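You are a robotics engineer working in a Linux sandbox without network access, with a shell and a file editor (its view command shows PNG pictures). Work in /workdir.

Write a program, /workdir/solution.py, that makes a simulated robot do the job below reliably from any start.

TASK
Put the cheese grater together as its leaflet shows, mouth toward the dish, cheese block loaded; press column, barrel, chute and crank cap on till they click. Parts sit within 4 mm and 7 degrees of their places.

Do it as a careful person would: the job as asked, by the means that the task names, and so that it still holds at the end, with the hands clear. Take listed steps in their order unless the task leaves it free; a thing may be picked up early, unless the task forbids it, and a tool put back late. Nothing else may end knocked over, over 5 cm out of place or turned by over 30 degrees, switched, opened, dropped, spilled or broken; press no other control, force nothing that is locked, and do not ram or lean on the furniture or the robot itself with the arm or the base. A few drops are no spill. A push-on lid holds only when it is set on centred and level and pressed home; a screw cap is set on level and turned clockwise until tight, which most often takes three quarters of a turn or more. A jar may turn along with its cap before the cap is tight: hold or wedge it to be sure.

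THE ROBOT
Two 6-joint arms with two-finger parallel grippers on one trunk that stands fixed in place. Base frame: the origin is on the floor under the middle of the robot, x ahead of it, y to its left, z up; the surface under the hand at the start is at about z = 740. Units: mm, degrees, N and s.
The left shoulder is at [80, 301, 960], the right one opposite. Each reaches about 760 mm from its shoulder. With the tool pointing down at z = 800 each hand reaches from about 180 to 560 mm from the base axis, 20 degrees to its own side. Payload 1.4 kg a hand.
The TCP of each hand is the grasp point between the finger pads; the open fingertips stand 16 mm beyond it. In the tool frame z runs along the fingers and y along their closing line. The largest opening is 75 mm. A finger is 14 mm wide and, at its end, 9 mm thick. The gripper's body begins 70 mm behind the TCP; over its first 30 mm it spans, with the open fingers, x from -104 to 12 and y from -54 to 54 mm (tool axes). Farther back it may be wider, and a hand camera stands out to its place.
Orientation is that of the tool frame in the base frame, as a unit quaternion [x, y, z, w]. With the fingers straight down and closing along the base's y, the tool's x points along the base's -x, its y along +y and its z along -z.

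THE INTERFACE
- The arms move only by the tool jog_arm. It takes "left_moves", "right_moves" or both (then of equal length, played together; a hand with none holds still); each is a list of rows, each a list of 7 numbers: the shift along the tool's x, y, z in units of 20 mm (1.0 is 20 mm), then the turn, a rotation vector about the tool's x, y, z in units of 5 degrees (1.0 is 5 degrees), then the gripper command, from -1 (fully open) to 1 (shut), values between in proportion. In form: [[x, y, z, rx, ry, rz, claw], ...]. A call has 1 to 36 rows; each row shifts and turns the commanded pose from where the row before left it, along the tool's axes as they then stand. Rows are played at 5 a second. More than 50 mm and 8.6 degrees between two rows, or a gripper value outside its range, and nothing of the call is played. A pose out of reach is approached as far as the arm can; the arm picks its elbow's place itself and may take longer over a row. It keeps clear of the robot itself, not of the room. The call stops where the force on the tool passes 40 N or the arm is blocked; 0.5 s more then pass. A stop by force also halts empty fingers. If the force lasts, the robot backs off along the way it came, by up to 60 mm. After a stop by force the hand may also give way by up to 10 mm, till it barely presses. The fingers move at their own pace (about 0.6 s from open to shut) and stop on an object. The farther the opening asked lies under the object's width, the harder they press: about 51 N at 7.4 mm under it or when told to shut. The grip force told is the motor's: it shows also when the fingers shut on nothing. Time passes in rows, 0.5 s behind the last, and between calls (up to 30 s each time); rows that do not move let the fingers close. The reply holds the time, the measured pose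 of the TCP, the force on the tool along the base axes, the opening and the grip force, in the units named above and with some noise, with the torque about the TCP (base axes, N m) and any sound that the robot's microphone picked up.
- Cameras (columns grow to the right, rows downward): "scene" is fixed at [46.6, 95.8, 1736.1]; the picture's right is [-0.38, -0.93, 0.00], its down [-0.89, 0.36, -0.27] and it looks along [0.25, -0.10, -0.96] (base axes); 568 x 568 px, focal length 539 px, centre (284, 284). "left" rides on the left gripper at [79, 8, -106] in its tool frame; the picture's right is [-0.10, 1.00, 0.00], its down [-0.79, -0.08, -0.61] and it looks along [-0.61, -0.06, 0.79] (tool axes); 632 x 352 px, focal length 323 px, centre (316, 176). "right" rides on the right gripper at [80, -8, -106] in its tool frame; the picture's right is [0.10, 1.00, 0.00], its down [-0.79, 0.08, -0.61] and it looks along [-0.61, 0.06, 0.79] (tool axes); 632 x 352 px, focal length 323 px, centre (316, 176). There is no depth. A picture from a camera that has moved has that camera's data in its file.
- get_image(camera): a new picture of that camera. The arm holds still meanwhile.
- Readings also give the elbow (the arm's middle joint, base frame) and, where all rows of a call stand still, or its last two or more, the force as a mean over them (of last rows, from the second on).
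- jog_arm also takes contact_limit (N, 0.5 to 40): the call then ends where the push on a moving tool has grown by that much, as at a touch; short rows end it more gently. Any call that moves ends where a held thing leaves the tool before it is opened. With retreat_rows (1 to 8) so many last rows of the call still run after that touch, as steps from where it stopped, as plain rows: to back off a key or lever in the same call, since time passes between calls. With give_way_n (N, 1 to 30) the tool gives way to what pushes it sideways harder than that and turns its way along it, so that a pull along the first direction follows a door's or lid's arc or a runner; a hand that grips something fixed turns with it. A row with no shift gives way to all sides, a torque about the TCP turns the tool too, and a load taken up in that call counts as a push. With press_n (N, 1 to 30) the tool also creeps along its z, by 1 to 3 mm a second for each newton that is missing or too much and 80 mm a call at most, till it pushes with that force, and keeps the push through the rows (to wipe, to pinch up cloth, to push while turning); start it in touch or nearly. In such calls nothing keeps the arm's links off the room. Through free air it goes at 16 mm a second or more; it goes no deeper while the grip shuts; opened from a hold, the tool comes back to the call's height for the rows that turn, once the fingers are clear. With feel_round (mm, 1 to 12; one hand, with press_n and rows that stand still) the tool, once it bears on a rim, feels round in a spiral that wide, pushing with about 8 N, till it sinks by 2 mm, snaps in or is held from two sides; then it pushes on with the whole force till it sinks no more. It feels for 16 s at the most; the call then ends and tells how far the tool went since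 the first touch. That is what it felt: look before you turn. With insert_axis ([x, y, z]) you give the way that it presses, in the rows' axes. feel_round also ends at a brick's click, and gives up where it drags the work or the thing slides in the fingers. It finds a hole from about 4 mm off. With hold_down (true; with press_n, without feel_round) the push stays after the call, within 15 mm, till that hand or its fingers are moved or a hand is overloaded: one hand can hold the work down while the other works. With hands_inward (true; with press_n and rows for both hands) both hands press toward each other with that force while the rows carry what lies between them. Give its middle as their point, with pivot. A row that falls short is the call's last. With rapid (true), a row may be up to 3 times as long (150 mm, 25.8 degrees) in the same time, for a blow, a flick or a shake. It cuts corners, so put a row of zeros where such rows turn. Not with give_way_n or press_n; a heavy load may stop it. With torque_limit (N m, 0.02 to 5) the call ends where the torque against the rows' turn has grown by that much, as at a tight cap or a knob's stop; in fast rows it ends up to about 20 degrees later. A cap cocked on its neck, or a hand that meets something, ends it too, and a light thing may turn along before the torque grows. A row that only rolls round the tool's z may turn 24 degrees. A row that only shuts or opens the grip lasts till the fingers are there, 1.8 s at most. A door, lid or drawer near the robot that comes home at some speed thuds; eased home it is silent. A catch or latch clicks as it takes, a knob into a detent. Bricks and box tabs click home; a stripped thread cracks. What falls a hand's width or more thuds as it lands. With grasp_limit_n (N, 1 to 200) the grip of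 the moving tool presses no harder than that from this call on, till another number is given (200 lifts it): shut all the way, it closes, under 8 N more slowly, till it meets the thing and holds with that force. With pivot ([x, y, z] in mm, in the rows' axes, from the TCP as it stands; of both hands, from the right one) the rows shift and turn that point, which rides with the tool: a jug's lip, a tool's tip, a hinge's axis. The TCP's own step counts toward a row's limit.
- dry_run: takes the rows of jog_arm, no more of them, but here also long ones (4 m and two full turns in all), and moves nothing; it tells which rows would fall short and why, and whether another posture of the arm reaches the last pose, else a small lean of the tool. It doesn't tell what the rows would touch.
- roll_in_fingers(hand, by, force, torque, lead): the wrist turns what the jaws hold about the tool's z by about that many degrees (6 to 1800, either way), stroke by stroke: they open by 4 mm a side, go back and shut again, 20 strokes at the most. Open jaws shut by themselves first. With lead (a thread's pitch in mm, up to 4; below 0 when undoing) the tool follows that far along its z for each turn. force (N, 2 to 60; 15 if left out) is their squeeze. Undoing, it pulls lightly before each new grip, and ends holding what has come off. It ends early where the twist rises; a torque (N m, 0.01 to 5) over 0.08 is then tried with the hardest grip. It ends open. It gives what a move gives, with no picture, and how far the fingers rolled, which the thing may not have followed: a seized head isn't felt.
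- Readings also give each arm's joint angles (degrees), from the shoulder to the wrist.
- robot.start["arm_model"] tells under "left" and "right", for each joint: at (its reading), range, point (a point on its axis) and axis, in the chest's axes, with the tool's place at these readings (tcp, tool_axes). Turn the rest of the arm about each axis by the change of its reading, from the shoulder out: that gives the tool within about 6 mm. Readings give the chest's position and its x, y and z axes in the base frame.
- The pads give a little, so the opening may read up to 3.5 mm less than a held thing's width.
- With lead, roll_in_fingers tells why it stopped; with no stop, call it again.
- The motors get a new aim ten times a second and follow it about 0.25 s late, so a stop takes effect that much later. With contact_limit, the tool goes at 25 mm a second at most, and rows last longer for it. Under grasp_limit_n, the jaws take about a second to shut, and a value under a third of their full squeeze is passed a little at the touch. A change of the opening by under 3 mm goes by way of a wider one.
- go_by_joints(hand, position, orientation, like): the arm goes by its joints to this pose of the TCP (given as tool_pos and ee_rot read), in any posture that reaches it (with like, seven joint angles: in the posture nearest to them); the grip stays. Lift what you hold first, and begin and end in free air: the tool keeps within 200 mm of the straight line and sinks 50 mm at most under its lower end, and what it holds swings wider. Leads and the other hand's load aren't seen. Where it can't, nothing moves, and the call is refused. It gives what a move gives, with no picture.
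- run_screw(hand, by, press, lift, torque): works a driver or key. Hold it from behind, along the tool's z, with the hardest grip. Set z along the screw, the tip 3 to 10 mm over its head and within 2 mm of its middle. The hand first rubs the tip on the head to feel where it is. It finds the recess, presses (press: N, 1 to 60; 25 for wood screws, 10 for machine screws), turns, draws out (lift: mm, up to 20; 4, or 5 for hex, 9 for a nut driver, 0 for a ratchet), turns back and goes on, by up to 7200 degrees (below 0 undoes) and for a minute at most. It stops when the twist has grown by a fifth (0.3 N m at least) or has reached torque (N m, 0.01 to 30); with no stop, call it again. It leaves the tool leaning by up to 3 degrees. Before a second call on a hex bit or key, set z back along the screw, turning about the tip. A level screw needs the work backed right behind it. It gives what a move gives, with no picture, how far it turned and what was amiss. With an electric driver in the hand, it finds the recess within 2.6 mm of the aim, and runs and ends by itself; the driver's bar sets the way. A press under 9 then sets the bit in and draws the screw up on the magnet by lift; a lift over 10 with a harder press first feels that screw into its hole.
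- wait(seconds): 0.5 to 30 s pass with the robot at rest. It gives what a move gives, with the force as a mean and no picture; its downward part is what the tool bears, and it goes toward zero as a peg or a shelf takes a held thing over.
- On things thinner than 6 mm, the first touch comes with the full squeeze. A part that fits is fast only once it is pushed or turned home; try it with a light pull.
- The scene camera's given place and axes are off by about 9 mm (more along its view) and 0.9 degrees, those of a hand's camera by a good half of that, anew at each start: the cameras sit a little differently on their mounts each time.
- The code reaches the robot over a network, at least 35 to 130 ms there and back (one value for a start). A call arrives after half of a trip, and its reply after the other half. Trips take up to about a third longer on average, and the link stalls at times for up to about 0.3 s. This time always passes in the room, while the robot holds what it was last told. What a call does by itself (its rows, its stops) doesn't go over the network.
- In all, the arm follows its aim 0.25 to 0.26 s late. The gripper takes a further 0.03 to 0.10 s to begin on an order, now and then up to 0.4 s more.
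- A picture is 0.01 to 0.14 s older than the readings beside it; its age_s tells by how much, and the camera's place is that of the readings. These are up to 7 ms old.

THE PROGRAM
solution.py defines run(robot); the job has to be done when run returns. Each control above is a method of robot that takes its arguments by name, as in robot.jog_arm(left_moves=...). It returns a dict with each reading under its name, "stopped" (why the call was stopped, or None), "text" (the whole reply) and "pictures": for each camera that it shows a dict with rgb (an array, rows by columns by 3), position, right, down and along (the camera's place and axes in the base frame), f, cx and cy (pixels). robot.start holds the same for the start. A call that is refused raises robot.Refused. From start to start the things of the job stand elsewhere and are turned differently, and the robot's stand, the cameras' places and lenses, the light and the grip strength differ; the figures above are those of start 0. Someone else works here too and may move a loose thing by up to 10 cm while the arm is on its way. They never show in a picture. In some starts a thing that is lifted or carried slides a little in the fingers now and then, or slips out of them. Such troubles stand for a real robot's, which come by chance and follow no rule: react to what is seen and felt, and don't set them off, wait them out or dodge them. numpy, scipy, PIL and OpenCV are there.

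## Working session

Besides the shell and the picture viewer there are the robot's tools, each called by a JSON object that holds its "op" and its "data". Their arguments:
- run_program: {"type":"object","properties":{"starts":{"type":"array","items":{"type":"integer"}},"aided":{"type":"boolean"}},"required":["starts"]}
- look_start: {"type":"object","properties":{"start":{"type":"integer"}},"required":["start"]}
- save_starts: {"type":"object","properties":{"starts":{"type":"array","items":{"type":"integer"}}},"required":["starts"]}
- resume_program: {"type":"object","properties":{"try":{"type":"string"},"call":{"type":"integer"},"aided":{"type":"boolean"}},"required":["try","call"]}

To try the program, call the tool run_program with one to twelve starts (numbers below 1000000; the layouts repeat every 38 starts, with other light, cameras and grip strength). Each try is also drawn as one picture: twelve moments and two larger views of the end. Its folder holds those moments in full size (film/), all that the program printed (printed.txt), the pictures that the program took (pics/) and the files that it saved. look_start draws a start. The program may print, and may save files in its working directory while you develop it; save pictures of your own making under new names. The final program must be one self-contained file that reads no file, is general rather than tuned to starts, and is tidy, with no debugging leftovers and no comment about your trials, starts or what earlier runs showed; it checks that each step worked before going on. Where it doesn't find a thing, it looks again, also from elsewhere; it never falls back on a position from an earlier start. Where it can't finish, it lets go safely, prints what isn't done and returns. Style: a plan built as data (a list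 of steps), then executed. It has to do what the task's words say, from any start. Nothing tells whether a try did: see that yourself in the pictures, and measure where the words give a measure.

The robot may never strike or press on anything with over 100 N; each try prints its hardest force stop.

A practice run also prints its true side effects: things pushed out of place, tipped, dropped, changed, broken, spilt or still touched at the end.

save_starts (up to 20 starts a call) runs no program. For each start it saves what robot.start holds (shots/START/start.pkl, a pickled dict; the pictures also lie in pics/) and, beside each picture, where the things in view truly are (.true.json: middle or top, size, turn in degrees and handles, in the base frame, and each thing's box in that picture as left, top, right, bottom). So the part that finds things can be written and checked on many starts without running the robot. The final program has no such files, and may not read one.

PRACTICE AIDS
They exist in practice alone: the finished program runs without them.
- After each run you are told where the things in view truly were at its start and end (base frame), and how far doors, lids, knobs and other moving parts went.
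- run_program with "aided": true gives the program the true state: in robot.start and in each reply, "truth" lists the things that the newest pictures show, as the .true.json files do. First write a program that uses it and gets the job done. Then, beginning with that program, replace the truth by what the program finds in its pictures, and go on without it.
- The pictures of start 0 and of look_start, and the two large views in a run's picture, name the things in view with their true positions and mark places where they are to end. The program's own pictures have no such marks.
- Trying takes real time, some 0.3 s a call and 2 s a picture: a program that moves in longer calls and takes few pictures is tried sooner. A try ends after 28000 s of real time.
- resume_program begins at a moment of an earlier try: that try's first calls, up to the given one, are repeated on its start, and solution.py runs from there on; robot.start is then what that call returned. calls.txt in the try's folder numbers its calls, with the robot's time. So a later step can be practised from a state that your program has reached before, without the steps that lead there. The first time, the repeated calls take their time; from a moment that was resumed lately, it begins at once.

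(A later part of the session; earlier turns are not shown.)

```bash
cd /workdir; cat src/a_geometry.py src/b_shape.py src/d_view.py
```

```text
# ---------------------------------------------------------------- poses

X, Y, Z = np.eye(3)
TABLE = 740.0


def unit(v):
    v = np.asarray(v, float)
    return v / np.maximum(np.linalg.norm(v, axis=-1, keepdims=True), 1e-12)


def pose(position=(0, 0, 0), rotation=None):
    T = np.eye(4)
    T[:3, 3] = position
    if rotation is not None:
        T[:3, :3] = rotation
    return T


def shift(x=0.0, y=0.0, z=0.0):
    return pose((x, y, z))


def spin(axis, degrees):
    return pose(rotation=cv2.Rodrigues(np.asarray(axis, float) * np.radians(degrees))[0])


def inv(T):
    return pose(-T[:3, :3].T @ T[:3, 3], T[:3, :3].T)


def apply(T, points):
    return np.asarray(points) @ T[:3, :3].T + T[:3, 3]


def from_step(step):
    """The pose of a shift (mm) and a rotation vector (degrees)."""
    return pose(step[:3], cv2.Rodrigues(np.radians(np.asarray(step[3:], float)))[0])


def to_step(T):
    return np.r_[T[:3, 3], np.degrees(Rotation.from_matrix(T[:3, :3]).as_rotvec())]


def between(A, B, share):
    return A @ from_step(to_step(inv(A) @ B) * share)


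def apart(A, B):
    """Distance and angle between two poses."""
    step = to_step(inv(A) @ B)
    return np.linalg.norm(step[:3]), np.linalg.norm(step[3:])


def adjoint(T):
    """Carries a small step from a frame into the frame in which that one has pose T."""
    R, p = T[:3, :3], T[:3, 3]
    A = np.zeros((6, 6))
    A[:3, :3] = A[3:, 3:] = R
    A[:3, 3:] = np.radians(np.cross(p, R.T).T)
    return A


def standing(x, y, yaw, z=TABLE):
    return shift(x, y, z) @ spin(Z, yaw)


def yaw_of(T):
    return np.degrees(np.arctan2(T[1, 0], T[0, 0]))


def wrap(degrees, period=360.0):
    return (degrees + period / 2) % period - period / 2
# ---------------------------------------------------------------- shapes

class Shape:
    """A rigid thing as a camera sees it: solids that hide, and edges that show."""

    SPACING = 2.0

    def __init__(self):
        self.solids = []
        self.creases = []
        self.cones = []

    def crease(self, points, tangents, normal_a, normal_b, bevel):
        """A rounded convex edge between two faces; with a bevel of 0, any sharp edge."""
        points = np.asarray(points, float)
        t, a, b = (np.broadcast_to(unit(v), points.shape) for v in (tangents, normal_a, normal_b))
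        centres = points - bevel * (a + b) / (1 + np.sum(a * b, 1, keepdims=True))
        self.creases.append(np.c_[centres, t, a, b, np.full(len(points), bevel)])

    def line(self, p, q, normal_a, normal_b, bevel):
        length = np.linalg.norm(q - p)
        count = max(1, int((length - 2 * bevel) / self.SPACING - 0.37))
        shares = 0.5 + (np.arange(count) - (count - 1) / 2) * min(self.SPACING / length, 1 / count)
        self.crease(p + shares[:, None] * (q - p), q - p, normal_a, normal_b, bevel)

    def prism(self, levels, at=np.eye(4), bevel=0.6, hole=None, stands=False, rims=None):
        """A solid with rectangular sections (half x, half y, z), and a straight hole (half x, half y)."""
        signs = np.array([[1, -1], [1, 1], [-1, 1], [-1, -1]])
        loops = [apply(at, np.c_[signs * (hx, hy), np.full(4, z)]) for hx, hy, z in levels]
        up = at[:3, 2]
        sides = [[unit(np.cross(low[(k + 1) % 4] - low[k], high[k] - low[k])) for k in range(4)]
                 for low, high in zip(loops, loops[1:])]
        faces = [[-up] * 4] + sides + [[up] * 4]
        for i, loop in enumerate(loops):
            for k in range(4):
                if i == 0 and stands:
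                    self.line(loop[k], loop[(k + 1) % 4], up, faces[1][k], 0.0)
                elif rims is None or i in rims:
                    self.line(loop[k], loop[(k + 1) % 4], faces[i][k], faces[i + 1][k], bevel)
                if i < len(sides) and np.linalg.norm(loops[i + 1][k] - loop[k]) > 4:
                    self.line(loop[k], loops[i + 1][k], sides[i][k - 1], sides[i][k], bevel)
        holes = []
        if hole:
            bottom, top = levels[0][2], levels[-1][2]
            rim = apply(at, np.c_[signs * hole, np.full(4, top)])
            for k in range(4):
                self.line(rim[k], rim[(k + 1) % 4], up, -unit(np.cross(rim[(k + 1) % 4] - rim[k], up)), bevel)
            holes = [apply(at, [[*(s * hole), z] for s in signs for z in (bottom - 1, top + 1)])]
        self.solid(np.vstack(loops), holes)

    def lathe(self, profile, at=np.eye(4), bevel=0.6, rims=None, bore=None, smooth=None):
        """A turned solid. Its profile (radius, z) runs outward, up, and in again; a bore is a convex profile."""
        profile = np.array(profile, float)
        steps = unit(np.diff(profile, axis=0))
        normals = np.c_[steps[:, 1], -steps[:, 0]]
        for i in range(1, len(profile) - 1) if rims is None else rims:
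            radius, z = profile[i]
            count = max(8, int(2 * np.pi * radius / self.SPACING + 0.37))
            angles = np.arange(count) * 2 * np.pi / count
            out = np.c_[np.cos(angles), np.sin(angles), np.zeros(count)] @ at[:3, :3].T
            a, b = (out * n[0] + at[:3, 2] * n[1] for n in normals[i - 1:i + 1])
            convex = steps[i - 1, 0] * steps[i, 1] - steps[i - 1, 1] * steps[i, 0] > 0
            self.crease(apply(at, Z * z) + radius * out, np.cross(at[:3, 2], out), a, b, bevel * convex)
        for i in range(len(steps)) if smooth is None else smooth:
            if steps[i, 1] > 0.5:
                count = max(1, int((profile[i + 1, 1] - profile[i, 1]) / self.SPACING - 0.37))
                for share in (np.arange(count) + 0.5) / count:
                    radius, z = profile[i] + share * (profile[i + 1] - profile[i])
                    self.cones.append(np.r_[apply(at, Z * z), at[:3, 2], radius, normals[i]])
        self.solid(self.swept(profile, at), [self.swept(np.array(bore, float), at, 1.01)] if bore else [])

    @staticmethod
    def swept(profile, at, scale=1.0):
        angles = np.arange(20) * np.pi / 10
        return apply(at, [[scale * r * np.cos(a), scale * r * np.sin(a), z] for r, z in profile for a in angles])

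    def solid(self, corners, holes=()):
        planes = [np.unique(ConvexHull(c).equations.round(5), axis=0) for c in (corners, *holes)]
        self.solids.append((corners[ConvexHull(corners).vertices], planes))

    def done(self):
        self.creases = np.vstack(self.creases)
        self.cones = np.array(self.cones).reshape(-1, 9)
        self.corners = np.vstack([corners for corners, _ in self.solids])
        self.middle = (self.corners.min(0) + self.corners.max(0)) / 2
        self.radius = np.linalg.norm(self.corners - self.middle, axis=1).max()
        return self

    def edges(self, eye):
        """Points, tangents and steps off the surface of the edges seen from `eye`; which face it; which are outlines."""
        c, t, a, b, bevel = np.split(self.creases, [3, 6, 9, 12], axis=1)
        ray = unit(eye - c)
        front_a, front_b = np.sum(a * ray, 1) > 0, np.sum(b * ray, 1) > 0
        outline = front_a != front_b
        across = unit(np.cross(t, ray))
        across *= np.sign(np.sum(across * (a + b), 1, keepdims=True))
        normal = np.where(outline[:, None], across, unit(a + b))
        found = [(c + bevel * normal, t, normal * (0.5 + 0.45 * bevel), front_a | front_b, outline)]
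        centre, axis, radius, slope = np.split(self.cones, [3, 6, 7], axis=1)
        along = np.sum((eye - centre) * axis, 1, keepdims=True)
        out = eye - centre - along * axis
        reach = np.maximum(np.linalg.norm(out, axis=1, keepdims=True), 1e-6)
        cosine = (radius - along * slope[:, 1:] / slope[:, :1]) / reach
        shows = np.abs(cosine[:, 0]) < 0.98
        cosine = np.clip(cosine, -1, 1)
        for side in (1, -1):
            spoke = (cosine * out + side * np.sqrt(1 - cosine ** 2) * np.cross(axis, out)) / reach
            found.append((centre + radius * spoke, slope[:, :1] * axis - slope[:, 1:] * spoke,
                          0.5 * (slope[:, :1] * spoke + slope[:, 1:] * axis), shows, np.ones(len(centre), bool)))
        return [np.concatenate(column) for column in zip(*found)]

    def hides(self, eye, points, swell=0.0):
        """Which points lie behind this shape, seen from `eye`."""
        rays = points - eye
        hidden = np.zeros(len(points), bool)
        near = np.linalg.norm(np.cross(unit(rays), self.middle - eye), axis=1) < self.radius + swell
        if not near.any():
            return hidden
        rays = rays[near]
        thin = 0.3 / np.linalg.norm(rays, axis=1)
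        for _, (outer, *holes) in self.solids:
            enter, leave = self.crossing(outer, eye, rays, swell)
            enter, leave = np.maximum(enter, 0), np.minimum(leave, 1)
            length = leave - enter
            for hole in holes:
                first, last = self.crossing(hole, eye, rays, -swell)
                length = length - np.maximum(0, np.minimum(last, leave) - np.maximum(first, enter))
            hidden[near] |= length > thin
        return hidden

    @staticmethod
    def crossing(planes, eye, rays, swell):
        rate = rays @ planes[:, :3].T
        rate[rate == 0] = 1e-9
        share = (swell - planes[:, 3] - planes[:, :3] @ eye) / rate
        return np.where(rate < 0, share, -np.inf).max(1), np.where(rate > 0, share, np.inf).min(1)
# ---------------------------------------------------------------- pictures

OPPONENT = np.array([[0.33, 0.34, 0.33], [0.7, 0.0, -0.7], [0.6, -1.0, 0.4]], np.float32)


class View:
    """One picture, its edge strengths, and what stands between the camera and the scene."""

    def __init__(self, picture):
        self.rgb = np.ascontiguousarray(picture["rgb"])
        self.f, self.centre = picture["f"], np.array([picture["cx"] - 0.5, picture["cy"] - 0.5])
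        self.size = np.array(self.rgb.shape[1::-1])
        smooth = cv2.GaussianBlur(self.rgb.astype(np.float32), (0, 0), 0.7)
        colour = smooth @ OPPONENT.T
        dx, dy = (cv2.Scharr(colour, cv2.CV_32F, *order) / 32 for order in ((1, 0), (0, 1)))
        light = cv2.GaussianBlur(smooth.max(2), (0, 0), 3) + 40
        self.tensor = np.dstack([(dx * dx).sum(2), (dx * dy).sum(2), (dy * dy).sum(2)]) / light[..., None] ** 2
        self.blocked = np.zeros(self.rgb.shape[:2], np.uint8)

    def project(self, points):
        return self.centre + self.f * points[..., :2] / np.maximum(points[..., 2:], 1.0)

    def ray(self, pixels):
        flat = (np.asarray(pixels, float) - self.centre) / self.f
        return np.concatenate([flat, np.ones(flat.shape[:-1] + (1,))], -1)

    def free(self, pixels):
        inside = np.all((pixels > 2) & (pixels < self.size - 3), -1)
        u, v = np.moveaxis(np.clip(np.rint(pixels), 0, self.size - 1).astype(int), -1, 0)
        return inside & (self.blocked[v, u] == 0)

    def strength(self, pixels, normals):
        """How sharply the colour changes along the normals, less the change across them."""
        at = pixels.astype(np.float32)
        g = cv2.remap(self.tensor, at[..., 0], at[..., 1], cv2.INTER_LINEAR)
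        nx, ny = normals[..., 0], normals[..., 1]
        along = g[..., 0] * nx * nx + 2 * g[..., 1] * nx * ny + g[..., 2] * ny * ny
        return np.sqrt(np.maximum(along - 2.5 * (g[..., 0] + g[..., 2] - along), 0))


class Sighting:
    """The edges of one shape in one picture, each with the picture's edges that lie near it."""

    def __init__(self, view, shape, seen_at, others=(), reach=6, every=1):
        self.view = view
        eye = inv(seen_at)[:3, 3]
        points, tangents, outward, facing, outline = shape.edges(eye)
        there = apply(seen_at, points)
        pixels = view.project(there)
        along = view.project(there + tangents @ seen_at[:3, :3].T) - pixels
        index = np.flatnonzero(facing & (there[:, 2] > 20) & (np.linalg.norm(along, axis=1) * there[:, 2] > 0.3 * view.f))
        index = index[::every]
        index = index[~shape.hides(eye, points[index] + outward[index])]
        self.possible = max(len(index), 1)
        index = index[view.free(pixels[index])]
        for other, other_at in others:
            back = inv(other_at)
            index = index[~other.hides(back[:3, 3], apply(back, there[index] + outward[index] @ seen_at[:3, :3].T))]
        self.index, self.points, self.outline = index, points[index], outline[index]
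        self.origins = pixels[index]
        self.normals = unit(along[index]) @ np.array([[0, 1], [-1, 0]])
        self.offsets = self.peaks = np.zeros((len(index), 1))
        if len(index):
            self.search(reach)

    def search(self, reach):
        steps = np.arange(-reach - 1, reach + 1.01, 0.75)
        pixels = self.origins[:, None] + steps[:, None] * self.normals[:, None]
        s = self.view.strength(pixels, self.normals[:, None])
        low, mid, high = s[:, :-2], s[:, 1:-1], s[:, 2:]
        peak = (mid > low) & (mid >= high) & self.view.free(pixels[:, 1:-1])
        self.offsets = steps[1:-1] + 0.375 * np.clip((high - low) / np.maximum(2 * mid - low - high, 1e-9), -1, 1)
        self.peaks = peak * mid ** 2 / (mid ** 2 + 0.022 ** 2)

    def misses(self, seen_at):
        there = apply(seen_at, self.points)
        return there, self.offsets - np.sum((self.view.project(there) - self.origins) * self.normals, 1)[:, None]

    def equations(self, seen_at, blur):
        """Per edge point: the rate of its picture place by a step of the shape, its miss, and its weight."""
        there, miss = self.misses(seen_at)
        likely = self.peaks * np.exp(-0.5 * (miss / blur) ** 2)
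        total = likely.sum(1)
        weight = np.where(self.outline, 1.0, 0.6) * total / (total + 0.25)
        flat = there[:, :2] / there[:, 2:]
        push = np.c_[self.normals, -np.sum(self.normals * flat, 1)] * self.view.f / there[:, 2:] @ seen_at[:3, :3]
        return np.c_[push, np.radians(np.cross(self.points, push))], (likely * miss).sum(1) / (total + 1e-9), weight

    def support(self, seen_at):
        """The share of the visible edges that the picture bears out."""
        if not len(self.points):
            return 0.0
        hit = (self.peaks * np.exp(-0.5 * (self.misses(seen_at)[1] / 1.1) ** 2)).max(1)
        return np.average(hit, weights=np.where(self.outline, 1.0, 0.4))
```

```bash
cd /workdir; cat dev/base.py dev/models0.py dev/kin.py dev/arm0.py; cat solution.py
```

```text
import sys, pickle, json, time, glob, os
import numpy as np, cv2
from scipy.spatial import ConvexHull
from scipy.spatial.transform import Rotation
np.set_printoptions(precision=2, suppress=True, linewidth=200)
for f in ['src/a_geometry.py','src/b_shape.py','src/d_view.py','dev/models0.py']:
    exec(compile(open('/workdir/'+f).read(),f,'exec'))
def cam_of(p):
    U,_,V=np.linalg.svd(np.array([p['right'],p['down'],p['along']]).T); return pose(p['position'],U@V)
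def true_pose(t): return standing(t['centre'][0],t['centre'][1],t['yaw'])
def draw(view,sights,ats,scale=3,im=None):
    if im is None: im=cv2.resize(view.rgb[:,:,::-1],None,fx=scale,fy=scale,interpolation=cv2.INTER_CUBIC)
    for s,at in zip(sights,ats):
        if not len(s.points): continue
        w=s.equations(at,1.0)[2]
        for p,wi,o in zip(view.project(apply(at,s.points)),w,s.outline):
            q=(p+0.5)*scale-0.5
            cv2.circle(im,(int(q[0]*16),int(q[1]*16)),16,(0,255,0) if wi>0.3 else (255,0,255),-1,cv2.LINE_AA,4)
    return im
D=dict(fh=16.,fb=1.0,fpx=45.,fp=11.,fpc=2.,fph=36.,frx=-35.5,frr=30.,frd=4.,fl=85.,fw=50.,
 dr0=26.,dr1=34.6,dh=34.5,dw=2.5,dz=2.5,df=3.,dfr=24.,
 cw=17.,ch=54.,cp=11.,cpc=2.,cH=69.,cb=1.,
 br=29.7,bl=32.,bz=48,bi=26.5,bh=6.5,bnx=20.,bny=17.,bnh=86.,bno=4.,bnw=3,bsx=17.,bso=4.,bsy=17.,
 rr=25.,rf=27.,rfh=6.,rh=69.,rc=2.,rk=5.5,rkh=76.,rs=4.,rsh=86.,rp=3.,rH=96.,rt=63.,
 kx=-25.,kw=11.,kh=9.,ko=4.5,ka=7.5,kah=6.,ke=36.,kkx=26.,kr0=6.,kr1=10.,kz1=28.,kr2=8.5,kH=38.,
 pr=10.3,ph=15.,pb=1.,
 ux=23.5,uy=20.5,uh=43.,uix=17.,uiy=14.,ub=0.6,
 ex=15.,ey=12.,eh=36.,eb=1.,
 sx=22.,sy=19.,sh=62.,sz=52.,six=15.5,siy=12.5,sb=2.5)
def make(name,D):
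    g=type('G',(),D); s=Shape()
    if name=='foot':
        s.prism([(g.fl,g.fw,0),(g.fl,g.fw,g.fh)],bevel=g.fb)
        s.prism([(g.fp,g.fp,g.fh),(g.fp,g.fp,g.fph-g.fpc),(g.fp-g.fpc,g.fp-g.fpc,g.fph)],shift(g.fpx),bevel=0.3,stands=True)
        s.lathe([(g.frr+5,g.fh),(g.frr,g.fh),(g.frr,g.fh-g.frd),(0,g.fh-g.frd)],shift(g.frx),rims=[1])
    if name=='dish':
        s.lathe([(0,0),(g.dr0,0),(g.dr1-.7,g.dh-g.dz),(g.dr1,g.dh-g.dz),(g.dr1,g.dh),(g.dr1-g.dw,g.dh),(g.dfr,g.df),(0,g.df)],rims=[1,3,4,5,6],bevel=1.,smooth=[1],bore=[(g.dfr,g.df),(g.dr1-g.dw+.3,g.dh+1)])
    if name=='column':
        s.prism([(g.cw,g.cw,0),(g.cw,g.cw,g.ch)],bevel=g.cb)
        s.prism([(g.cp,g.cp,g.ch),(g.cp,g.cp,g.cH-g.cpc),(g.cp-g.cpc,g.cp-g.cpc,g.cH)],bevel=0.3,stands=True)
    if name=='barrel':
        s.lathe([(0,-g.bl+0.01),(g.bi,-g.bl),(g.br,-g.bl),(g.br,g.bl),(g.bh,g.bl),(g.bh,g.bl-4)],shift(z=g.bz)@spin(Y,90),rims=[2,3,4],bevel=0.6)
        s.lathe([(g.bi,-g.bl+5),(g.bi,-g.bl),(g.br,-g.bl)],shift(z=g.bz)@spin(Y,90),rims=[1],bevel=0.6); s.solids.pop()
        s.prism([(g.bnx,g.bny,g.bz+20),(g.bnx,g.bny,g.bnh)],shift(g.bno),hole=(g.bnx-g.bnw,g.bny-g.bnw),rims=[1])
        s.prism([(g.bsx,g.bsy,0),(g.bsx,g.bsy,g.bz-20)],shift(g.bso),rims=[0])
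    if name=='drum':
        s.lathe([(0,0),(g.rf,0),(g.rf,g.rfh),(0,g.rfh)])
        s.lathe([(0,g.rfh),(g.rr,g.rfh),(g.rr,g.rt),(g.rr,g.rh-g.rc),(g.rr-g.rc,g.rh),(0,g.rh)],rims=[2,3,4],bevel=0.3,smooth=[1,2])
        s.lathe([(0,g.rh),(g.rk,g.rh),(g.rk,g.rkh),(0,g.rkh)],rims=[1,2])
        s.prism([(g.rs,g.rs,g.rkh),(g.rs,g.rs,g.rsh)],rims=[1])
        s.lathe([(0,g.rsh),(g.rp,g.rsh),(g.rp,g.rH),(0,g.rH)],rims=[2],bevel=1.)
    if name=='crank':
        s.prism([(g.kw,g.kw,0),(g.kw,g.kw,g.kh)],shift(g.kx),hole=(g.ko,g.ko))
        a,b=g.kx+g.kw-2,g.ke
        s.prism([((b-a)/2,g.ka,0),((b-a)/2,g.ka,g.kah)],shift((a+b)/2),bevel=1.)
        s.lathe([(0,g.kah),(g.kr0,g.kah),(g.kr1,g.kz1),(g.kr2,g.kH),(0,g.kH)],shift(g.kkx),rims=[1,3],bevel=2.)
    if name=='cap':
        s.lathe([(0,0),(g.pr,0),(g.pr,g.ph),(0,g.ph)],bevel=g.pb)
    if name=='chute':
        s.prism([(g.ux,g.uy,0),(g.ux,g.uy,g.uh)],hole=(g.uix,g.uiy),bevel=g.ub)
    if name=='cheese':
        s.prism([(g.ex,g.ey,0),(g.ex,g.ey,g.eh)],bevel=g.eb)
    if name=='pusher':
        s.prism([(g.six,g.siy,0),(g.six,g.siy,g.sz+1)],rims=[0])
        s.prism([(g.sx,g.sy,g.sz),(g.sx,g.sy,g.sh)],bevel=g.sb)
    return s.done()
NAMES={'grater foot':'foot','cheese dish':'dish','grater column':'column','grater barrel':'barrel','grater drum':'drum','grater crank':'crank','crank cap':'cap','feed chute':'chute','cheese block':'cheese','cheese pusher':'pusher'}
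import numpy as np, cv2, pickle, time
from scipy.spatial.transform import Rotation as Rot
np.set_printoptions(precision=2, suppress=True, linewidth=200)
def Rz(d):
    c,s=np.cos(np.radians(d)),np.sin(np.radians(d)); return np.array([[c,-s,0],[s,c,0],[0,0,1.]])
def Ry(d):
    c,s=np.cos(np.radians(d)),np.sin(np.radians(d)); return np.array([[c,0,s],[0,1.,0],[-s,0,c]])
def Rx(d):
    c,s=np.cos(np.radians(d)),np.sin(np.radians(d)); return np.array([[1.,0,0],[0,c,-s],[0,s,c]])
DOWN=np.diag([-1.,1,-1])
LO=np.array([-148,-88,2,-88,2,-118.]); HI=np.array([173,118,175,88,178,118.])
def fk(h,q,full=False):
    s=1 if h=='left' else -1
    R=Rz(-s*q[0]); b=np.array([60,300*s,960.]); p=b+R@[20,0,0]; pts=[p]
    R=R@Ry(q[1]); p=p+R@[0,0,264]; pts.append(p)
    R=R@Ry(q[2]); p=p+R@[-60,0,245]; pts.append(p)
    R=R@Ry(q[3]); p=p+R@[0,0,74]; pts.append(p)
    R=R@Rx(-s*(q[4]-90))@Rz(-s*q[5]); p=p+R@[44,0,166.3]
    return (p,R,pts) if full else (p,R)
def ik(h,p,R):
    s=1 if h=='left' else -1
    W=p-R@[44,0,166.3]-[60,300*s,960.]
    a=np.degrees(np.arctan2(W[1],W[0]))
    M=Rz(-a)@R
    b=np.degrees(np.arcsin(np.clip(-M[1,2],-1,1))); th=np.degrees(np.arctan2(M[0,2],M[2,2]))
    if th<-60: th+=360
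    c=np.degrees(np.arctan2(M[1,0],M[1,1]))
    u=np.hypot(W[0],W[1])-20-74*np.sin(np.radians(th)); v=W[2]-74*np.cos(np.radians(th))
    l1,l2=264,np.hypot(60,245); d=np.hypot(u,v)
    ce=(d*d-l1*l1-l2*l2)/(2*l1*l2)
    if abs(ce)>1: return None
    e=np.degrees(np.arccos(ce))
    q2=np.degrees(np.arctan2(u,v)-np.arctan2(l2*np.sin(np.radians(e)),l1+l2*ce))
    q3=e+np.degrees(np.arctan2(60,245))
    return np.array([-s*a,q2,q3,th-q2-q3,90-s*b,-s*c])
def margin(h,p,R):
    q=ik(h,np.array(p,float),R)
    return -99 if q is None else min((q-LO).min(),(HI-q).min())
CAM={'left':(np.array([79,8,-106.]),np.array([[-0.10,1,0],[-0.79,-0.08,-0.61],[-0.61,-0.06,0.79]]).T),
     'right':(np.array([80,-8,-106.]),np.array([[0.10,1,0],[-0.79,0.08,-0.61],[-0.61,0.06,0.79]]).T)}
class Arm:
    def __init__(s,robot,h):
        s.r=robot; s.h=h; s.last=robot.start; s.g=-1
    def read(s):
        return np.array(s.last[s.h+'_tool_pos']),Rot.from_quat(s.last[s.h+'_ee_rot']).as_matrix()
    def q(s): return np.array(s.last[s.h+'_joint angles'])[[0,1,3,4,5,6]]
    def path(s,poses):
        p0,R0=s.read(); out=[]
        for p,R in poses:
            out.append([*(R0.T@(p-p0)/20),*(np.degrees(Rot.from_matrix(R0.T@R).as_rotvec())/5),s.g]); p0,R0=p,R
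        return [[float(x) for x in r] for r in out]
    def line(s,p,R,step=40,astep=8):
        p0,R0=s.read(); rv=Rot.from_matrix(R0.T@R).as_rotvec()
        n=int(max(1,np.ceil(np.linalg.norm(p-p0)/step),np.ceil(np.degrees(np.linalg.norm(rv))/astep)))
        return [(p0+(p-p0)*i/n,R0@Rot.from_rotvec(rv*i/n).as_matrix()) for i in range(1,n+1)]
    def jline(s,p,R):
        q0=ik(s.h,*s.read()); q1=ik(s.h,p,R)
        for n in range(1,200):
            P=[fk(s.h,q0+(q1-q0)*i/n) for i in range(n+1)]
            if all(np.linalg.norm(a[0]-b[0])<45 and np.degrees(Rot.from_matrix(a[1].T@b[1]).magnitude())<8 for a,b in zip(P,P[1:])): return P[1:]
    def play(s,rows,**kw):
        for i in range(0,len(rows),36):
            s.last=s.r.jog_arm(**{s.h+'_moves':rows[i:i+36]},**kw)
            if s.last['stopped']: break
        return s.last
    def go(s,p,R=None,step=40,astep=8,joint=False,show=True,**kw):
        p=np.array(p,float); R=s.read()[1] if R is None else R
        s.play(s.path(s.jline(p,R) if joint else s.line(p,R,step,astep)),**kw)
        if show: s.show(p,R)
        return s.last
    def show(s,p,R):
        mp,mR=s.read()
        print(s.h,'t',s.last['time_s'],'cmd',p,'err',mp-p,'rot',np.degrees(Rot.from_matrix(mR@R.T).as_rotvec()),'F',s.last[s.h+'_contact_force'],'q',s.q(),'gap',s.last[s.h+'_finger_gap'],s.last['stopped'])
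def view_pose(h,X,R,dist,v=90):
    c,C=CAM[h]; ray=C@np.array([0,(v-176)/323,1.]); ray/=np.linalg.norm(ray)
    return np.array(X,float)-R@(c+ray*dist)
import numpy as np, cv2, pickle, time
from scipy.spatial.transform import Rotation as Rot
np.set_printoptions(precision=2, suppress=True, linewidth=200)
def Rz(d):
    c,s=np.cos(np.radians(d)),np.sin(np.radians(d)); return np.array([[c,-s,0],[s,c,0],[0,0,1.]])
def Ry(d):
    c,s=np.cos(np.radians(d)),np.sin(np.radians(d)); return np.array([[c,0,s],[0,1.,0],[-s,0,c]])
def Rx(d):
    c,s=np.cos(np.radians(d)),np.sin(np.radians(d)); return np.array([[1.,0,0],[0,c,-s],[0,s,c]])
DOWN=np.diag([-1.,1,-1])
LO=np.array([-148,-88,2,-88,2,-118.]); HI=np.array([173,118,175,88,178,118.])
def fk(h,q,full=False):
    s=1 if h=='left' else -1
    R=Rz(-s*q[0]); b=np.array([60,300*s,960.]); p=b+R@[20,0,0]; pts=[p]
    R=R@Ry(q[1]); p=p+R@[0,0,264]; pts.append(p)
    R=R@Ry(q[2]); p=p+R@[-60,0,245]; pts.append(p)
    R=R@Ry(q[3]); p=p+R@[0,0,74]; pts.append(p)
    R=R@Rx(-s*(q[4]-90))@Rz(-s*q[5]); p=p+R@[44,0,166.3]
    return (p,R,pts) if full else (p,R)
def ik(h,p,R):
    s=1 if h=='left' else -1
    W=p-R@[44,0,166.3]-[60,300*s,960.]
    a=np.degrees(np.arctan2(W[1],W[0]))
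    M=Rz(-a)@R
    b=np.degrees(np.arcsin(np.clip(-M[1,2],-1,1))); th=np.degrees(np.arctan2(M[0,2],M[2,2]))
    if th<-60: th+=360
    c=np.degrees(np.arctan2(M[1,0],M[1,1]))
    u=np.hypot(W[0],W[1])-20-74*np.sin(np.radians(th)); v=W[2]-74*np.cos(np.radians(th))
    l1,l2=264,np.hypot(60,245); d=np.hypot(u,v)
    ce=(d*d-l1*l1-l2*l2)/(2*l1*l2)
    if abs(ce)>1: return None
    e=np.degrees(np.arccos(ce))
    q2=np.degrees(np.arctan2(u,v)-np.arctan2(l2*np.sin(np.radians(e)),l1+l2*ce))
    q3=e+np.degrees(np.arctan2(60,245))
    return np.array([-s*a,q2,q3,th-q2-q3,90-s*b,-s*c])
def margin(h,p,R):
    q=ik(h,np.array(p,float),R)
    return -99 if q is None else min((q-LO).min(),(HI-q).min())
CAM={'left':(np.array([79,8,-106.]),np.array([[-0.10,1,0],[-0.79,-0.08,-0.61],[-0.61,-0.06,0.79]]).T),
     'right':(np.array([80,-8,-106.]),np.array([[0.10,1,0],[-0.79,0.08,-0.61],[-0.61,0.06,0.79]]).T)}
class Arm:
    def __init__(s,robot,h):
        s.r=robot; s.h=h; s.last=robot.start; s.g=-1
    def read(s):
        return np.array(s.last[s.h+'_tool_pos']),Rot.from_quat(s.last[s.h+'_ee_rot']).as_matrix()
    def q(s): return np.array(s.last[s.h+'_joint angles'])[[0,1,3,4,5,6]]
    def path(s,poses):
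        p0,R0=s.read(); out=[]
        for p,R in poses:
            out.append([*(R0.T@(p-p0)/20),*(np.degrees(Rot.from_matrix(R0.T@R).as_rotvec())/5),s.g]); p0,R0=p,R
        return [[float(x) for x in r] for r in out]
    def line(s,p,R,step=40,astep=8):
        p0,R0=s.read(); rv=Rot.from_matrix(R0.T@R).as_rotvec()
        n=int(max(1,np.ceil(np.linalg.norm(p-p0)/step),np.ceil(np.degrees(np.linalg.norm(rv))/astep)))
        return [(p0+(p-p0)*i/n,R0@Rot.from_rotvec(rv*i/n).as_matrix()) for i in range(1,n+1)]
    def jline(s,p,R):
        q0=ik(s.h,*s.read()); q1=ik(s.h,p,R)
        for n in range(1,200):
            P=[fk(s.h,q0+(q1-q0)*i/n) for i in range(n+1)]
            if all(np.linalg.norm(a[0]-b[0])<45 and np.degrees(Rot.from_matrix(a[1].T@b[1]).magnitude())<8 for a,b in zip(P,P[1:])): return P[1:]
    def play(s,rows,**kw):
        for i in range(0,len(rows),36):
            s.last=s.r.jog_arm(**{s.h+'_moves':rows[i:i+36]},**kw)
            if s.last['stopped']: break
        return s.last
    def go(s,p,R=None,step=40,astep=8,joint=False,show=True,**kw):
        p=np.array(p,float); R=s.read()[1] if R is None else R
        s.play(s.path(s.jline(p,R) if joint else s.line(p,R,step,astep)),**kw)
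        if show: s.show(p,R)
        return s.last
    def show(s,p,R):
        mp,mR=s.read()
        print(s.h,'t',s.last['time_s'],'cmd',p,'err',mp-p,'rot',np.degrees(Rot.from_matrix(mR@R.T).as_rotvec()),'F',s.last[s.h+'_contact_force'],'q',s.q(),'gap',s.last[s.h+'_finger_gap'],s.last['stopped'])
def view_pose(h,X,R,dist,v=90):
    c,C=CAM[h]; ray=C@np.array([0,(v-176)/323,1.]); ray/=np.linalg.norm(ray)
    return np.array(X,float)-R@(c+ray*dist)
def run(robot):
    A={h:Arm(robot,h) for h in ['left','right']}
    log=[]
    def pic(h,tag):
        a=A[h]; r0=dict(a.last); a.play([[0,0,0,0,0,0,a.g]]*2)
        r=robot.get_image(camera=h); r1=a.last
        log.append(dict(tag=tag,h=h,pic=r['pictures'][h],truth=r['truth'],read={k:v for k,v in r1.items() if k not in('pictures','truth')},read0={k:v for k,v in r0.items() if k not in('pictures','truth')}))
    T={t['name']:t for t in robot.start['truth']}
    park={'left':([200,300,970],Rz(0)@DOWN),'right':([230,-350,970],DOWN)}
    A['right'].go(*park['right'],joint=True,show=False)
    S={'left':[(250,290,975,0,0),(400,290,960,0,8),(400,130,960,-20,8),(260,130,975,-20,0)],'right':[(270,-150,975,15,0),(400,-120,960,15,8),(400,20,960,30,12),(270,20,975,30,0)]}
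    rng=np.random.default_rng(1)
    for h in A:
        a=A[h]
        for k,(x,y,z,yaw,tilt) in enumerate(S[h]):
            a.g=[-1,1,-1,1][k]
            a.go([x,y,z],Rz(yaw)@Ry(-tilt)@DOWN,joint=True,show=False); pic(h,'survey')
        X=np.array(T['grater foot']['centre']); az=np.degrees(np.arctan2(X[1]-(300 if h=='left' else -300),X[0]-60)); n=0
        for i in range(300):
            R=Rz(az+rng.uniform(-30,30))@Ry(-rng.uniform(-15,45))@Rx(rng.uniform(-35,35))@DOWN@Rz(rng.uniform(-80,80))
            p=view_pose(h,X,R,rng.uniform(220,300),v=100)
            pts=np.array([p+R@v for v in [(0,0,16),(-104,54,-70),(-104,-54,-70),(95,0,-106),(12,54,-70),(12,-54,-70),(-44,0,-200)]])
            if margin(h,p,R)<8 or pts[:,2].min()<885 or pts[:,1].max()>350 or pts[:,0].min()<190 or pts[:,0].max()>600: continue
            P=a.jline(p,R)
            if min(min((pp+RR@v)[2] for v in [(0,0,16),(-104,54,-70),(-104,-54,-70),(95,0,-106)]) for pp,RR in P)<860: continue
            a.g=[-1,-.5,0,.5,1,-1,0.2,-.7][n]; a.go(p,R,joint=True,show=False); pic(h,'calib'); n+=1
            if n==8: break
        a.g=-1; a.go(*park[h],joint=True,show=False)
    pickle.dump(log,open('log.pkl','wb'))
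```

View /workdir/start0/pics/000_scene.png

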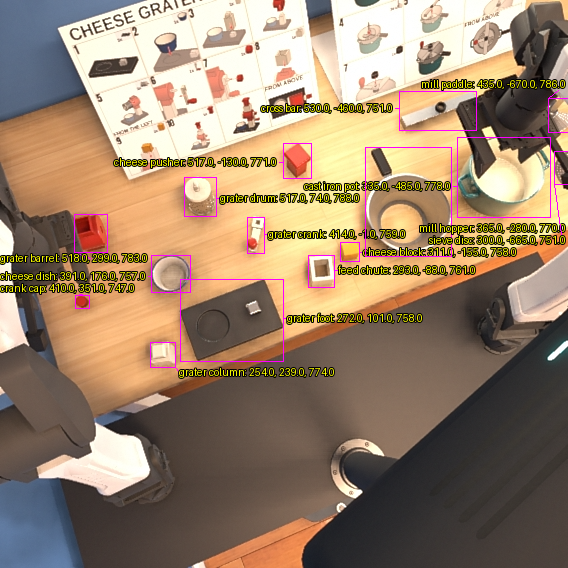

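```bash
cd /workdir; cat dev/fing.py dev/armfit.py dev/armfit2.py dev/fit1.py; ls view; cat shots/0/pics/*scene.true.json | head -c 3000
```

```text
from base import *
E0={'left':from_step([79.6,8.0,-107.1,-28.42,-31.33,91.77]),'right':from_step([79.5,-7.8,-106.3,-30.55,-27.7,81.07])}
ZO=np.array([16,14,10,4,-4,-12,-20,-28,-36,-44,-52,-60.]); ZI=np.array([16,14,10,4,-4,-12,-20,-28,-36,-44.])
def build(P,gap):
    xo,yo,xi=P[:12],P[12:24],P[24:34]
    s=Shape(); s.SPACING=1.5
    for sg in (1,-1):
        for c in (np.c_[xo,sg*(yo+gap/2),ZO],np.c_[xi,sg*np.full(10,gap/2),ZI],np.array([[xo[0]/2+xi[0]/2,sg*(gap/2+y),16+P[34]] for y in (0.3,1.7)])):
            for a,b in zip(c,c[1:]):
                n=max(2,int(abs(a[2]-b[2])/1.5)); sh=(np.arange(n)+.5)/n
                s.crease(a+sh[:,None]*(b-a),b-a,X,X,0.)
    s.creases=np.vstack(s.creases); s.cones=np.zeros((0,9)); s.middle=np.zeros(3); s.radius=1
    s.edges=lambda eye:(s.creases[:,:3],s.creases[:,3:6],s.creases[:,:3]*0,np.ones(len(s.creases),bool),np.ones(len(s.creases),bool))
    return s
def back(px,E,n,d):
    r=E[:3,:3]@np.array([(px[0]-315.5)/322.6,(px[1]-175.5)/322.6,1]); t=(d-n@E[:3,3])/(n@r); return E[:3,3]+t*r
if __name__=='__main__':
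  E=E0['right']
  o=np.array([back(p,E,np.array([1,0,.09]),4+1.44) for p in [(405,138),(410,146),(430,175),(450,200),(480,225),(510,250),(545,285),(565,310)]])
  i=np.array([back(p,E,Y,37.5) for p in [(399,139),(394,160),(392,175),(394,250),(395,350)]])
  print(o,i)
  data={}
  for s in range(40):
    d=pickle.load(open(f'../shots/{s}/start.pkl','rb'))
    for h in E0: data[(s,h)]=[(d['pictures'][h],75.)]
  for s in [1,2,3,5,7,16]:
    for e in pickle.load(open(f'../runs/007_start{s}/log.pkl','rb')): data[(s,e['h'])].append((e['pic'],max(0,e['read'][e['h']+'_finger_gap'])))
  o[:,2]+=16-o[0,2]; i[:,2]+=16-i[0,2]
  P=np.r_[np.interp(-ZO,-o[:,2],o[:,0]),np.interp(-ZO,-o[:,2],o[:,1]-37.5),np.interp(-ZI,-i[:,2],i[:,0]),0]
  P[:12]+=2-P[0]; P[12:24]+=2-P[12]; P[24:34]+=-2-P[24]; print(P)
  PR=np.diag([1/3**2,1/3**2,1/6**2]+[1/.4**2]*3)
  def fit(k,M,sched):
    pics=[(View(p),build(P,g)) for p,g in data[k][:3]]
    for reach,blur in sched:
        sg=[Sighting(v,s,inv(E0[k[1]]@from_step(M)),[],reach) for v,s in pics]
        for it in range(4):
            at=inv(E0[k[1]]@from_step(M)); H=PR.copy(); g=-PR@M
            for s in sg:
                J,r,w=s.equations(at,blur); J=-J@adjoint(inv(at)); w=w/blur**2/4; H+=J.T@(J*w[:,None]); g+=J.T@(w*r)
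            M=M+np.linalg.solve(H,g)
    return M,np.mean([s.support(inv(E0[k[1]]@from_step(M))) for s in sg])
  def coarse(k):
    v=View(data[k][0][0]); s=Sighting(v,build(P,75),inv(E0[k[1]]),[],1,2); Pc=apply(inv(E0[k[1]]),s.points)
    G=np.stack(np.meshgrid(np.arange(-9,9.1,.75),np.arange(-9,9.1,.75),np.arange(-16,16.1,2)),-1).reshape(-1,3)
    px=v.project(Pc[None]-G[:,None]); st=v.strength(px,s.normals[None]); sc=(st**2/(st**2+.05**2)*v.free(px)).sum(1)
    return np.r_[G[sc.argmax()],0,0,0]
  M={}
  for rnd in range(3):
    keys=[k for k in data if rnd==2 or k[0] in(1,2,3,5,7,16)]
    for k in keys:
        M[k]=fit(k,coarse(k),[(8,3),(5,2),(4,1.5)])[0]
    for reach,blur in [[(14,6),(12,5),(10,4),(8,3),(8,3),(6,2),(6,2)],[(8,3),(6,2),(5,1.5),(4,1.2),(4,1)],[(5,1.5),(4,1),(4,1),(3,.8),(3,.8)]][rnd]:
        nv=35+6*len(keys); H=np.zeros((nv,nv)); g=np.zeros(nv); H[:35,:35]+=np.eye(35)*.05; sup={}
        H[34,34]+=100; g[34]-=100*P[34]
        for a in (0,12,24):
          for j in range(a+1,a+(11 if a<24 else 9)):
            z=ZO[j-a-1:j-a+2]; r=np.zeros(nv); r[j-1]=1/(z[0]-z[1]); r[j+1]=1/(z[1]-z[2]); r[j]=-r[j-1]-r[j+1]; r*=8 if a==0 else 2; H+=np.outer(r,r); g-=r*(r[:35]@P)
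        b=build(P,0).creases[:,:3]; dP=np.array([build(P+np.eye(35)[j],0).creases[:,:3]-b for j in range(35)])
        for j,k in enumerate(keys):
            o=35+6*j; H[o:o+6,o:o+6]+=PR; g[o:o+6]-=PR@M[k]; at=inv(E0[k[1]]@from_step(M[k]))
            for p,gap in data[k]:
                s=Sighting(View(p),build(P,gap),at,[],reach); J,r,w=s.equations(at,blur); w=w/blur**2/4
                if gap<30: w=w*(np.abs(np.abs(s.points[:,1])-gap/2)>0.01)
                A=np.c_[np.einsum('jnk,nk->nj',dP[:,s.index],J[:,:3]),-J@adjoint(inv(at))]; cols=list(range(35))+list(range(o,o+6))
                H[np.ix_(cols,cols)]+=A.T@(A*w[:,None]); g[cols]+=A.T@(w*r); sup.setdefault(k,[]).append(s.support(at))
        x=np.linalg.solve(H,g); P+=x[:35]
        for j,k in enumerate(keys): M[k]=M[k]+x[35+6*j:41+6*j]
    print(rnd,np.sort([np.mean(s) for s in sup.values()])[[0,1,2,3,len(sup)//2,-1]],'\n',P[:12],'\n',P[12:24],'\n',P[24:])
  for h in E0:
    m=np.array([M[k] for k in M if k[1]==h]); print(h,m.mean(0),m.std(0),M[(0,h)])
  pickle.dump((P,M),open('fing.pkl','wb'))
  ims=[]
  for k,j in [((2,'left'),5),((2,'left'),7),((2,'left'),9),((7,'right'),1),((7,'right'),2),((7,'right'),6)]:
    p,gap=data[k][j]; v=View(p); at=inv(E0[k[1]]@from_step(M[k])); ims.append(draw(v,[Sighting(v,build(P,gap),at,[],3)],[at],2)[200:,150:-150])
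  cv2.imwrite('../view/a.png',np.vstack([np.hstack(ims[i:i+2]) for i in range(0,6,2)]))
from base import *
import kin
from scipy.optimize import least_squares
log=pickle.load(open('../runs/005_start0/log.pkl','rb')); D,C,objs=pickle.load(open('ba5b.pkl','rb'))
def chain(h,q):
    s=1 if h=='left' else -1
    T=shift(60,300*s,960)@spin(Z,-s*q[0]); F=[(T[:3,3],-s*Z)]
    for off,a in [((20,0,0),q[1]),((0,0,264),q[2]),((-60,0,245),q[3])]:
        T=T@shift(*off)@spin(Y,a); F.append((T[:3,3],T[:3,1]))
    T=T@shift(z=74)@spin(X,-s*(q[4]-90)); F.append((T[:3,3],-s*T[:3,0]))
    T=T@spin(Z,-s*q[5]); F.append((T[:3,3],-s*T[:3,2]))
    return T@shift(44,0,166.3),F
def grav(h,q):
    T,F=chain(h,q)
    M=[(1,(F[1][0]+F[2][0])/2,1.47),(2,(F[2][0]+F[3][0])/2,0.98),(3,(F[3][0]+F[4][0])/2,.47),(5,apply(T,[-44,0,-110]),1.0)]
    return np.array([sum(np.cross(p-F[j][0],[0,0,-9.81*m])@F[j][1] for k,p,m in M if k>=j)/1000 for j in range(6)])
for h in ['left','right']:
    ids=[i for i in C if log[i]['h']==h and i not in (42,43)]
    Q=[];HE=[]
    for i in ids:
        r=log[i]['read']; R=Rotation.from_quat(r[h+'_ee_rot']).as_matrix(); p=np.array(r[h+'_tool_pos'])
        Q.append(kin.ik(h,p,R)); HE.append(to_step(inv(pose(p,R))@cam_of(log[i]['pic'])))
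    print(h,np.mean(HE,0),np.std(HE,0)); E0=from_step(np.mean(HE,0))
    G=[grav(h,q) for q in Q]
    def res(x,full=False):
        out=[to_step(inv(chain(h,q+x[:6]+x[6:12]*g)[0]@E0@from_step(x[12:18]))@C[i]) for i,q,g in zip(ids,Q,G)]
        if full: return np.array(out)
        return np.r_[(np.array(out)*[1,1,1,4,4,4]).ravel(),x[:6]/2,x[6:12]/1,x[12:15]/3,x[15:18]/.4]
    x=least_squares(res,np.zeros(18),loss='soft_l1',f_scale=2).x
    print('off',x[:6],'comp',x[6:12],'mount',x[12:]); r=res(x,True); print('rms',r.std(0))
    for i,q,g in zip(ids,Q,G):
        T=C[i]@inv(E0@from_step(x[12:18])); qt=kin.ik(h,T[:3,3],T[:3,:3])
        if h=='right' or i<21: print(i,q.round(0),g.round(1),(qt-q).round(1),(qt-q-x[:6]-x[6:12]*g).round(1))
from base import *
import kin
from scipy.optimize import least_squares
src=open('armfit.py').read(); exec(src[src.index('def chain'):src.index("for h in ['left'")])
log=pickle.load(open('../runs/005_start0/log.pkl','rb')); D,C,objs=pickle.load(open('ba5b.pkl','rb'))
st=pickle.load(open('../shots/0/start.pkl','rb'))
for h in ['left','right']:
    ids=[i for i in C if log[i]['h']==h and i not in (42,43,21)]
    E0=inv(pose(st[h+'_tool_pos'],Rotation.from_quat(st[h+'_ee_rot']).as_matrix()))@cam_of(st['pictures'][h])
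    Q=[];Qr=[]
    for i in ids:
        T=cam_of(log[i]['pic'])@inv(E0); Q.append(kin.ik(h,T[:3,3],T[:3,:3]))
        r=log[i]['read']; Qr.append(kin.ik(h,np.array(r[h+'_tool_pos']),Rotation.from_quat(r[h+'_ee_rot']).as_matrix()))
    print(h,to_step(E0)); print((np.array(Q)-Qr).mean(0),(np.array(Q)-Qr).std(0))
    G=[grav(h,q) for q in Q]; B=shift(60,300 if h=='left' else -300,920)
    for name,use in [('basic',[]),('base',range(18,24)),('gain',range(24,30)),('sign',range(30,36)),('all',range(18,36))]:
      mask=np.zeros(36); mask[:18]=1; mask[list(use)]=1
      def res(x,full=False):
        x=x*mask
        out=[to_step(inv(B@from_step(x[18:24])@inv(B)@chain(h,q+x[:6]+x[6:12]*g+x[24:30]*(q-[30,30,90,40,90,0])/50+x[30:36]*np.tanh(g/.2))[0]@E0@from_step(x[12:18]))@C[i]) for i,q,g in zip(ids,Q,G)]
        if full: return np.array(out)
        return np.r_[(np.array(out)*[1,1,1,4,4,4]).ravel(),x[:6]/2,x[6:12]/1,x[12:15]/3,x[15:18]/.4,x[18:21]/5,x[21:24]/1,x[24:]]
      x=least_squares(res,np.zeros(36),loss='soft_l1',f_scale=2).x; r=res(x,True)
      print(name,'rms',r.std(0),'\n   off',x[:6],'comp',x[6:12],'mount',x[12:18],'\n    ',x[list(use)])
from base import *
log=pickle.load(open('../runs/005_start0/log.pkl','rb'))
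S={n:make(n,D) for n in NAMES.values()}
truth={}
for e in log:
    for t in e['truth']:
        if t['name'] in NAMES: truth[NAMES[t['name']]]=true_pose(t)
def dark(view):
    m=(cv2.GaussianBlur(view.rgb,(0,0),1).max(2)<0).astype(np.uint8)
    return m
POLY={'left':[[(236,132),(250,150),(254,352),(90,352),(90,290),(150,235)],[(408,116),(400,135),(425,280),(330,280),(330,352),(610,352),(600,290),(520,215)]],
 'right':[[(212,126),(222,145),(215,328),(300,328),(300,352),(0,352),(0,310),(100,220)],[(408,142),(392,160),(398,352),(600,352),(590,320),(500,235)]]}
def fingers(view,h):
    for p in POLY[h]: cv2.fillPoly(view.blocked,[np.array(p)],1)
    view.blocked=cv2.dilate(view.blocked,np.ones((7,7)))
def fit_cam(view,C,C0,objs,sched=((12,6),(8,3),(5,1.5),(3,1),(3,0.8)),S=S):
    P=np.diag([1/15**2]*3+[1/5.**2]*3)
    for reach,blur in sched:
        ats={n:inv(C)@T for n,T in objs.items()}
        sg={n:Sighting(view,S[n],ats[n],[(S[m],ats[m]) for m in objs if m!=n],reach) for n in objs}
        for it in range(4):
            H=P.copy(); g=-P@to_step(inv(C0)@C)
            for n,s in sg.items():
                if not len(s.points): continue
                at=inv(C)@objs[n]; J,r,w=s.equations(at,blur); J=-J@adjoint(inv(at)); w=w/blur**2/4
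                H+=J.T@(J*w[:,None]); g+=J.T@(w*r)
            C=C@from_step(np.linalg.solve(H,g))
    return C,sg,H
def coarse(view,C,objs):
    ats={n:inv(C)@T for n,T in objs.items()}
    sg=[Sighting(view,S[n],ats[n],[],1,2) for n in objs]
    P=np.vstack([apply(ats[n],s.points) for n,s in zip(objs,sg)]); N=np.vstack([s.normals for s in sg])
    best=[]
    for rz in (-3,0,3):
      for rx in np.arange(-8,8.1,0.4):
        G=np.array([[rx,ry,rz] for ry in np.arange(-8,8.1,0.4)]); Rm=Rotation.from_rotvec(np.radians(G)).as_matrix()
        px=view.project(np.einsum('kij,nj->kni',Rm,P)); s=view.strength(px,N[None]); s=(s**2/(s**2+0.03**2)*view.free(px)).sum(1)
        best.append((s.max(),G[s.argmax()]))
    best.sort(key=lambda b:-b[0])
    return [C@inv(from_step(np.r_[0,0,0,b[1]])) for b in best[:5]]
if __name__=='__main__':
  out={}
  for i,e in enumerate(log):
    if i in(0,5): continue
    v=View(e['pic']); fingers(v,e['h']); C0=cam_of(e['pic'])
    objs={n:T for n,T in truth.items() if (inv(C0)@T)[2,3]>30 and np.all(np.abs(v.project(apply(inv(C0)@T,S[n].middle))-v.centre)<v.centre+60)}
    res=[]
    for C in coarse(v,C0,objs):
        C,sg,H=fit_cam(v,C,C0,objs); res.append((sum(s.support(inv(C)@objs[n])*len(s.points) for n,s in sg.items()),C,sg,H))
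    sc,C,sg,H=max(res,key=lambda r:r[0]); out[i]=(C,list(objs))
    print(i,e['h'][0],(C[:3,3]-C0[:3,3]).round(1),to_step(C@inv(C0))[3:].round(1),' '.join(f"{n}:{s.support(inv(C)@objs[n]):.2f}" for n,s in sg.items() if len(s.points)>20))
    cv2.imwrite(f'../view/f{i}.png',draw(v,list(sg.values()),[inv(C)@objs[n] for n in sg],2))
  pickle.dump(out,open('cams5.pkl','wb'))
a.png
b.png
c.png
f1.png
f10.png
f11.png
f12.png
f13.png
f14.png
f15.png
f16.png
f17.png
f18.png
f19.png
f2.png
f20.png
f21.png
f22.png
f23.png
f24.png
f25.png
f26.png
f27.png
f28.png
f29.png
f3.png
f30.png
f31.png
f32.png
f33.png
f34.png
f35.png
f36.png
f37.png
f38.png
f39.png
f4.png
f40.png
f41.png
f42.png
f43.png
f44.png
f45.png
f46.png
f47.png
f48.png
f49.png
f50.png
f51.png
f52.png
f6.png
f7.png
f8.png
f9.png
m0.png
m12.png
m18.png
m24.png
m30.png
m36.png
m6.png
s_barrel.png
s_block.png
s_cap.png
s_chute.png
s_column.png
s_crank.png
s_dish.png
s_drum.png
s_foot.png
s_leaflet.png
s_pusher.png
{"time_s": 0.0, "things": [{"name": "grater foot", "centre": [272.0, 101.0, 758.0], "size": [170.0, 100.0, 36.0], "yaw": -90.0, "tilt": 0, "foot_top_z": [740.0, 776.0], "box": [180, 279, 283, 361]}, {"name": "cheese dish", "centre": [391.0, 176.0, 757.0], "size": [72.0, 70.0, 35.0], "yaw": 102.0, "tilt": 0, "foot_top_z": [740.0, 775.0], "box": [151, 255, 190, 292]}, {"name": "grater drum", "centre": [517.0, 74.0, 788.0], "size": [54.0, 54.0, 96.0], "yaw": -111.0, "tilt": 0, "foot_top_z": [740.0, 836.0], "box": [184, 177, 216, 216]}, {"name": "grater crank", "centre": [414.0, -1.0, 759.0], "size": [72.0, 22.0, 38.0], "yaw": 148.0, "tilt": 0, "foot_top_z": [740.0, 778.0], "box": [247, 217, 264, 253]}, {"name": "cheese block", "centre": [311.0, -155.0, 758.0], "size": [30.0, 24.0, 36.0], "yaw": 77.0, "tilt": 0, "foot_top_z":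 [740.0, 776.0], "box": [340, 242, 359, 261]}, {"name": "cheese pusher", "centre": [517.0, -130.0, 771.0], "size": [44.0, 38.0, 62.0], "yaw": 15.0, "tilt": 0, "foot_top_z": [740.0, 802.0], "box": [283, 143, 311, 178]}, {"name": "grater column", "centre": [254.0, 239.0, 774.0], "size": [34.0, 34.0, 69.0], "yaw": 165.0, "tilt": 0, "foot_top_z": [740.0, 809.0], "box": [150, 342, 175, 367]}, {"name": "grater barrel", "centre": [518.0, 299.0, 783.0], "size": [64.0, 61.0, 86.0], "yaw": -96.0, "tilt": 0, "foot_top_z": [740.0, 826.0], "box": [74, 214, 107, 252]}, {"name": "crank cap", "centre": [410.0, 351.0, 747.0], "size": [21.0, 21.0, 15.0], "yaw": 65.0, "tilt": 0, "foot_top_z": [740.0, 755.0], "box": [75, 295, 89, 308]}, {"name": "feed chute", "centre": [293.0, -88.0, 761.0], "size": [47.0, 41.0, 43.0], "yaw": 164.0, "tilt": 0, "foot_top_z": [740.0, 783.0], "box": [308, 255, 334, 287]}, {"name": "cast iron pot", "centre": [335.0, -485.0, 778.0], "size": [192.0, 138.0, 75.0], "yaw": -90.0, "tilt": 0, "foot_top_z": [740.0, 815.0], "box": [457, 137, 550, 217]}, {"name": "mill hopper", "centre": [365.0, -280.0, 770.0], "size": [227.0, 158.0, 61.0], "yaw": 0.0, "tilt": 0, "foot_top_z": [740.0, 801.0], "box": [365, 147, 451, 256]}, {"name": "cross bar", "centre": [530.0, -460.0, 751.0], "size": [24.0, 171.0, 23.0], "yaw": -180.0, "tilt": 0, "foot_top_z": [740.0, 763.0], "box": [399, 91, 476, 130]}, {"name": "sieve disc", "centre": [300.0, -665.0, 751.0], "size": [96.0, 96.0, 22.0], "yaw": 90.0, "tilt": 0, "foot_top_z": [740.0, 762.0], "box": [554, 151, 568, 184]}, {"name": "mill paddle", "centre": [435.0, -670.0, 786.0], "size": [90.0, 90.0, 92.0], "yaw": 120.0, "tilt": 0, "foot_top_z": [740.0, 832.0], "box": [548, 98, 568, 132]}, {"name": "mill crank", "centre": [535.0, -641.0, 760.0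], "size": [86.0, 25.0, 40.0], "yaw": -90.0, "tilt": 0, "foot_top_z": [740.0, 780.0]}]}
```

```bash
cd /workdir/dev; cat > t.py <<'E'
from base import *
ims=[]
for s in [1,2,3,5,7,16]:
    L=[e for e in pickle.load(open(f'../runs/007_start{s}/log.pkl','rb')) if e['tag']=='survey']
    ims.append(np.hstack([L[i]['pic']['rgb'][::-1,::-1,::-1][::-1,::-1] for i in (1,2,6)]))
cv2.imwrite('../view/a.png',np.vstack(ims[:4]))
E
python t.py
```

```text
(no output)
```

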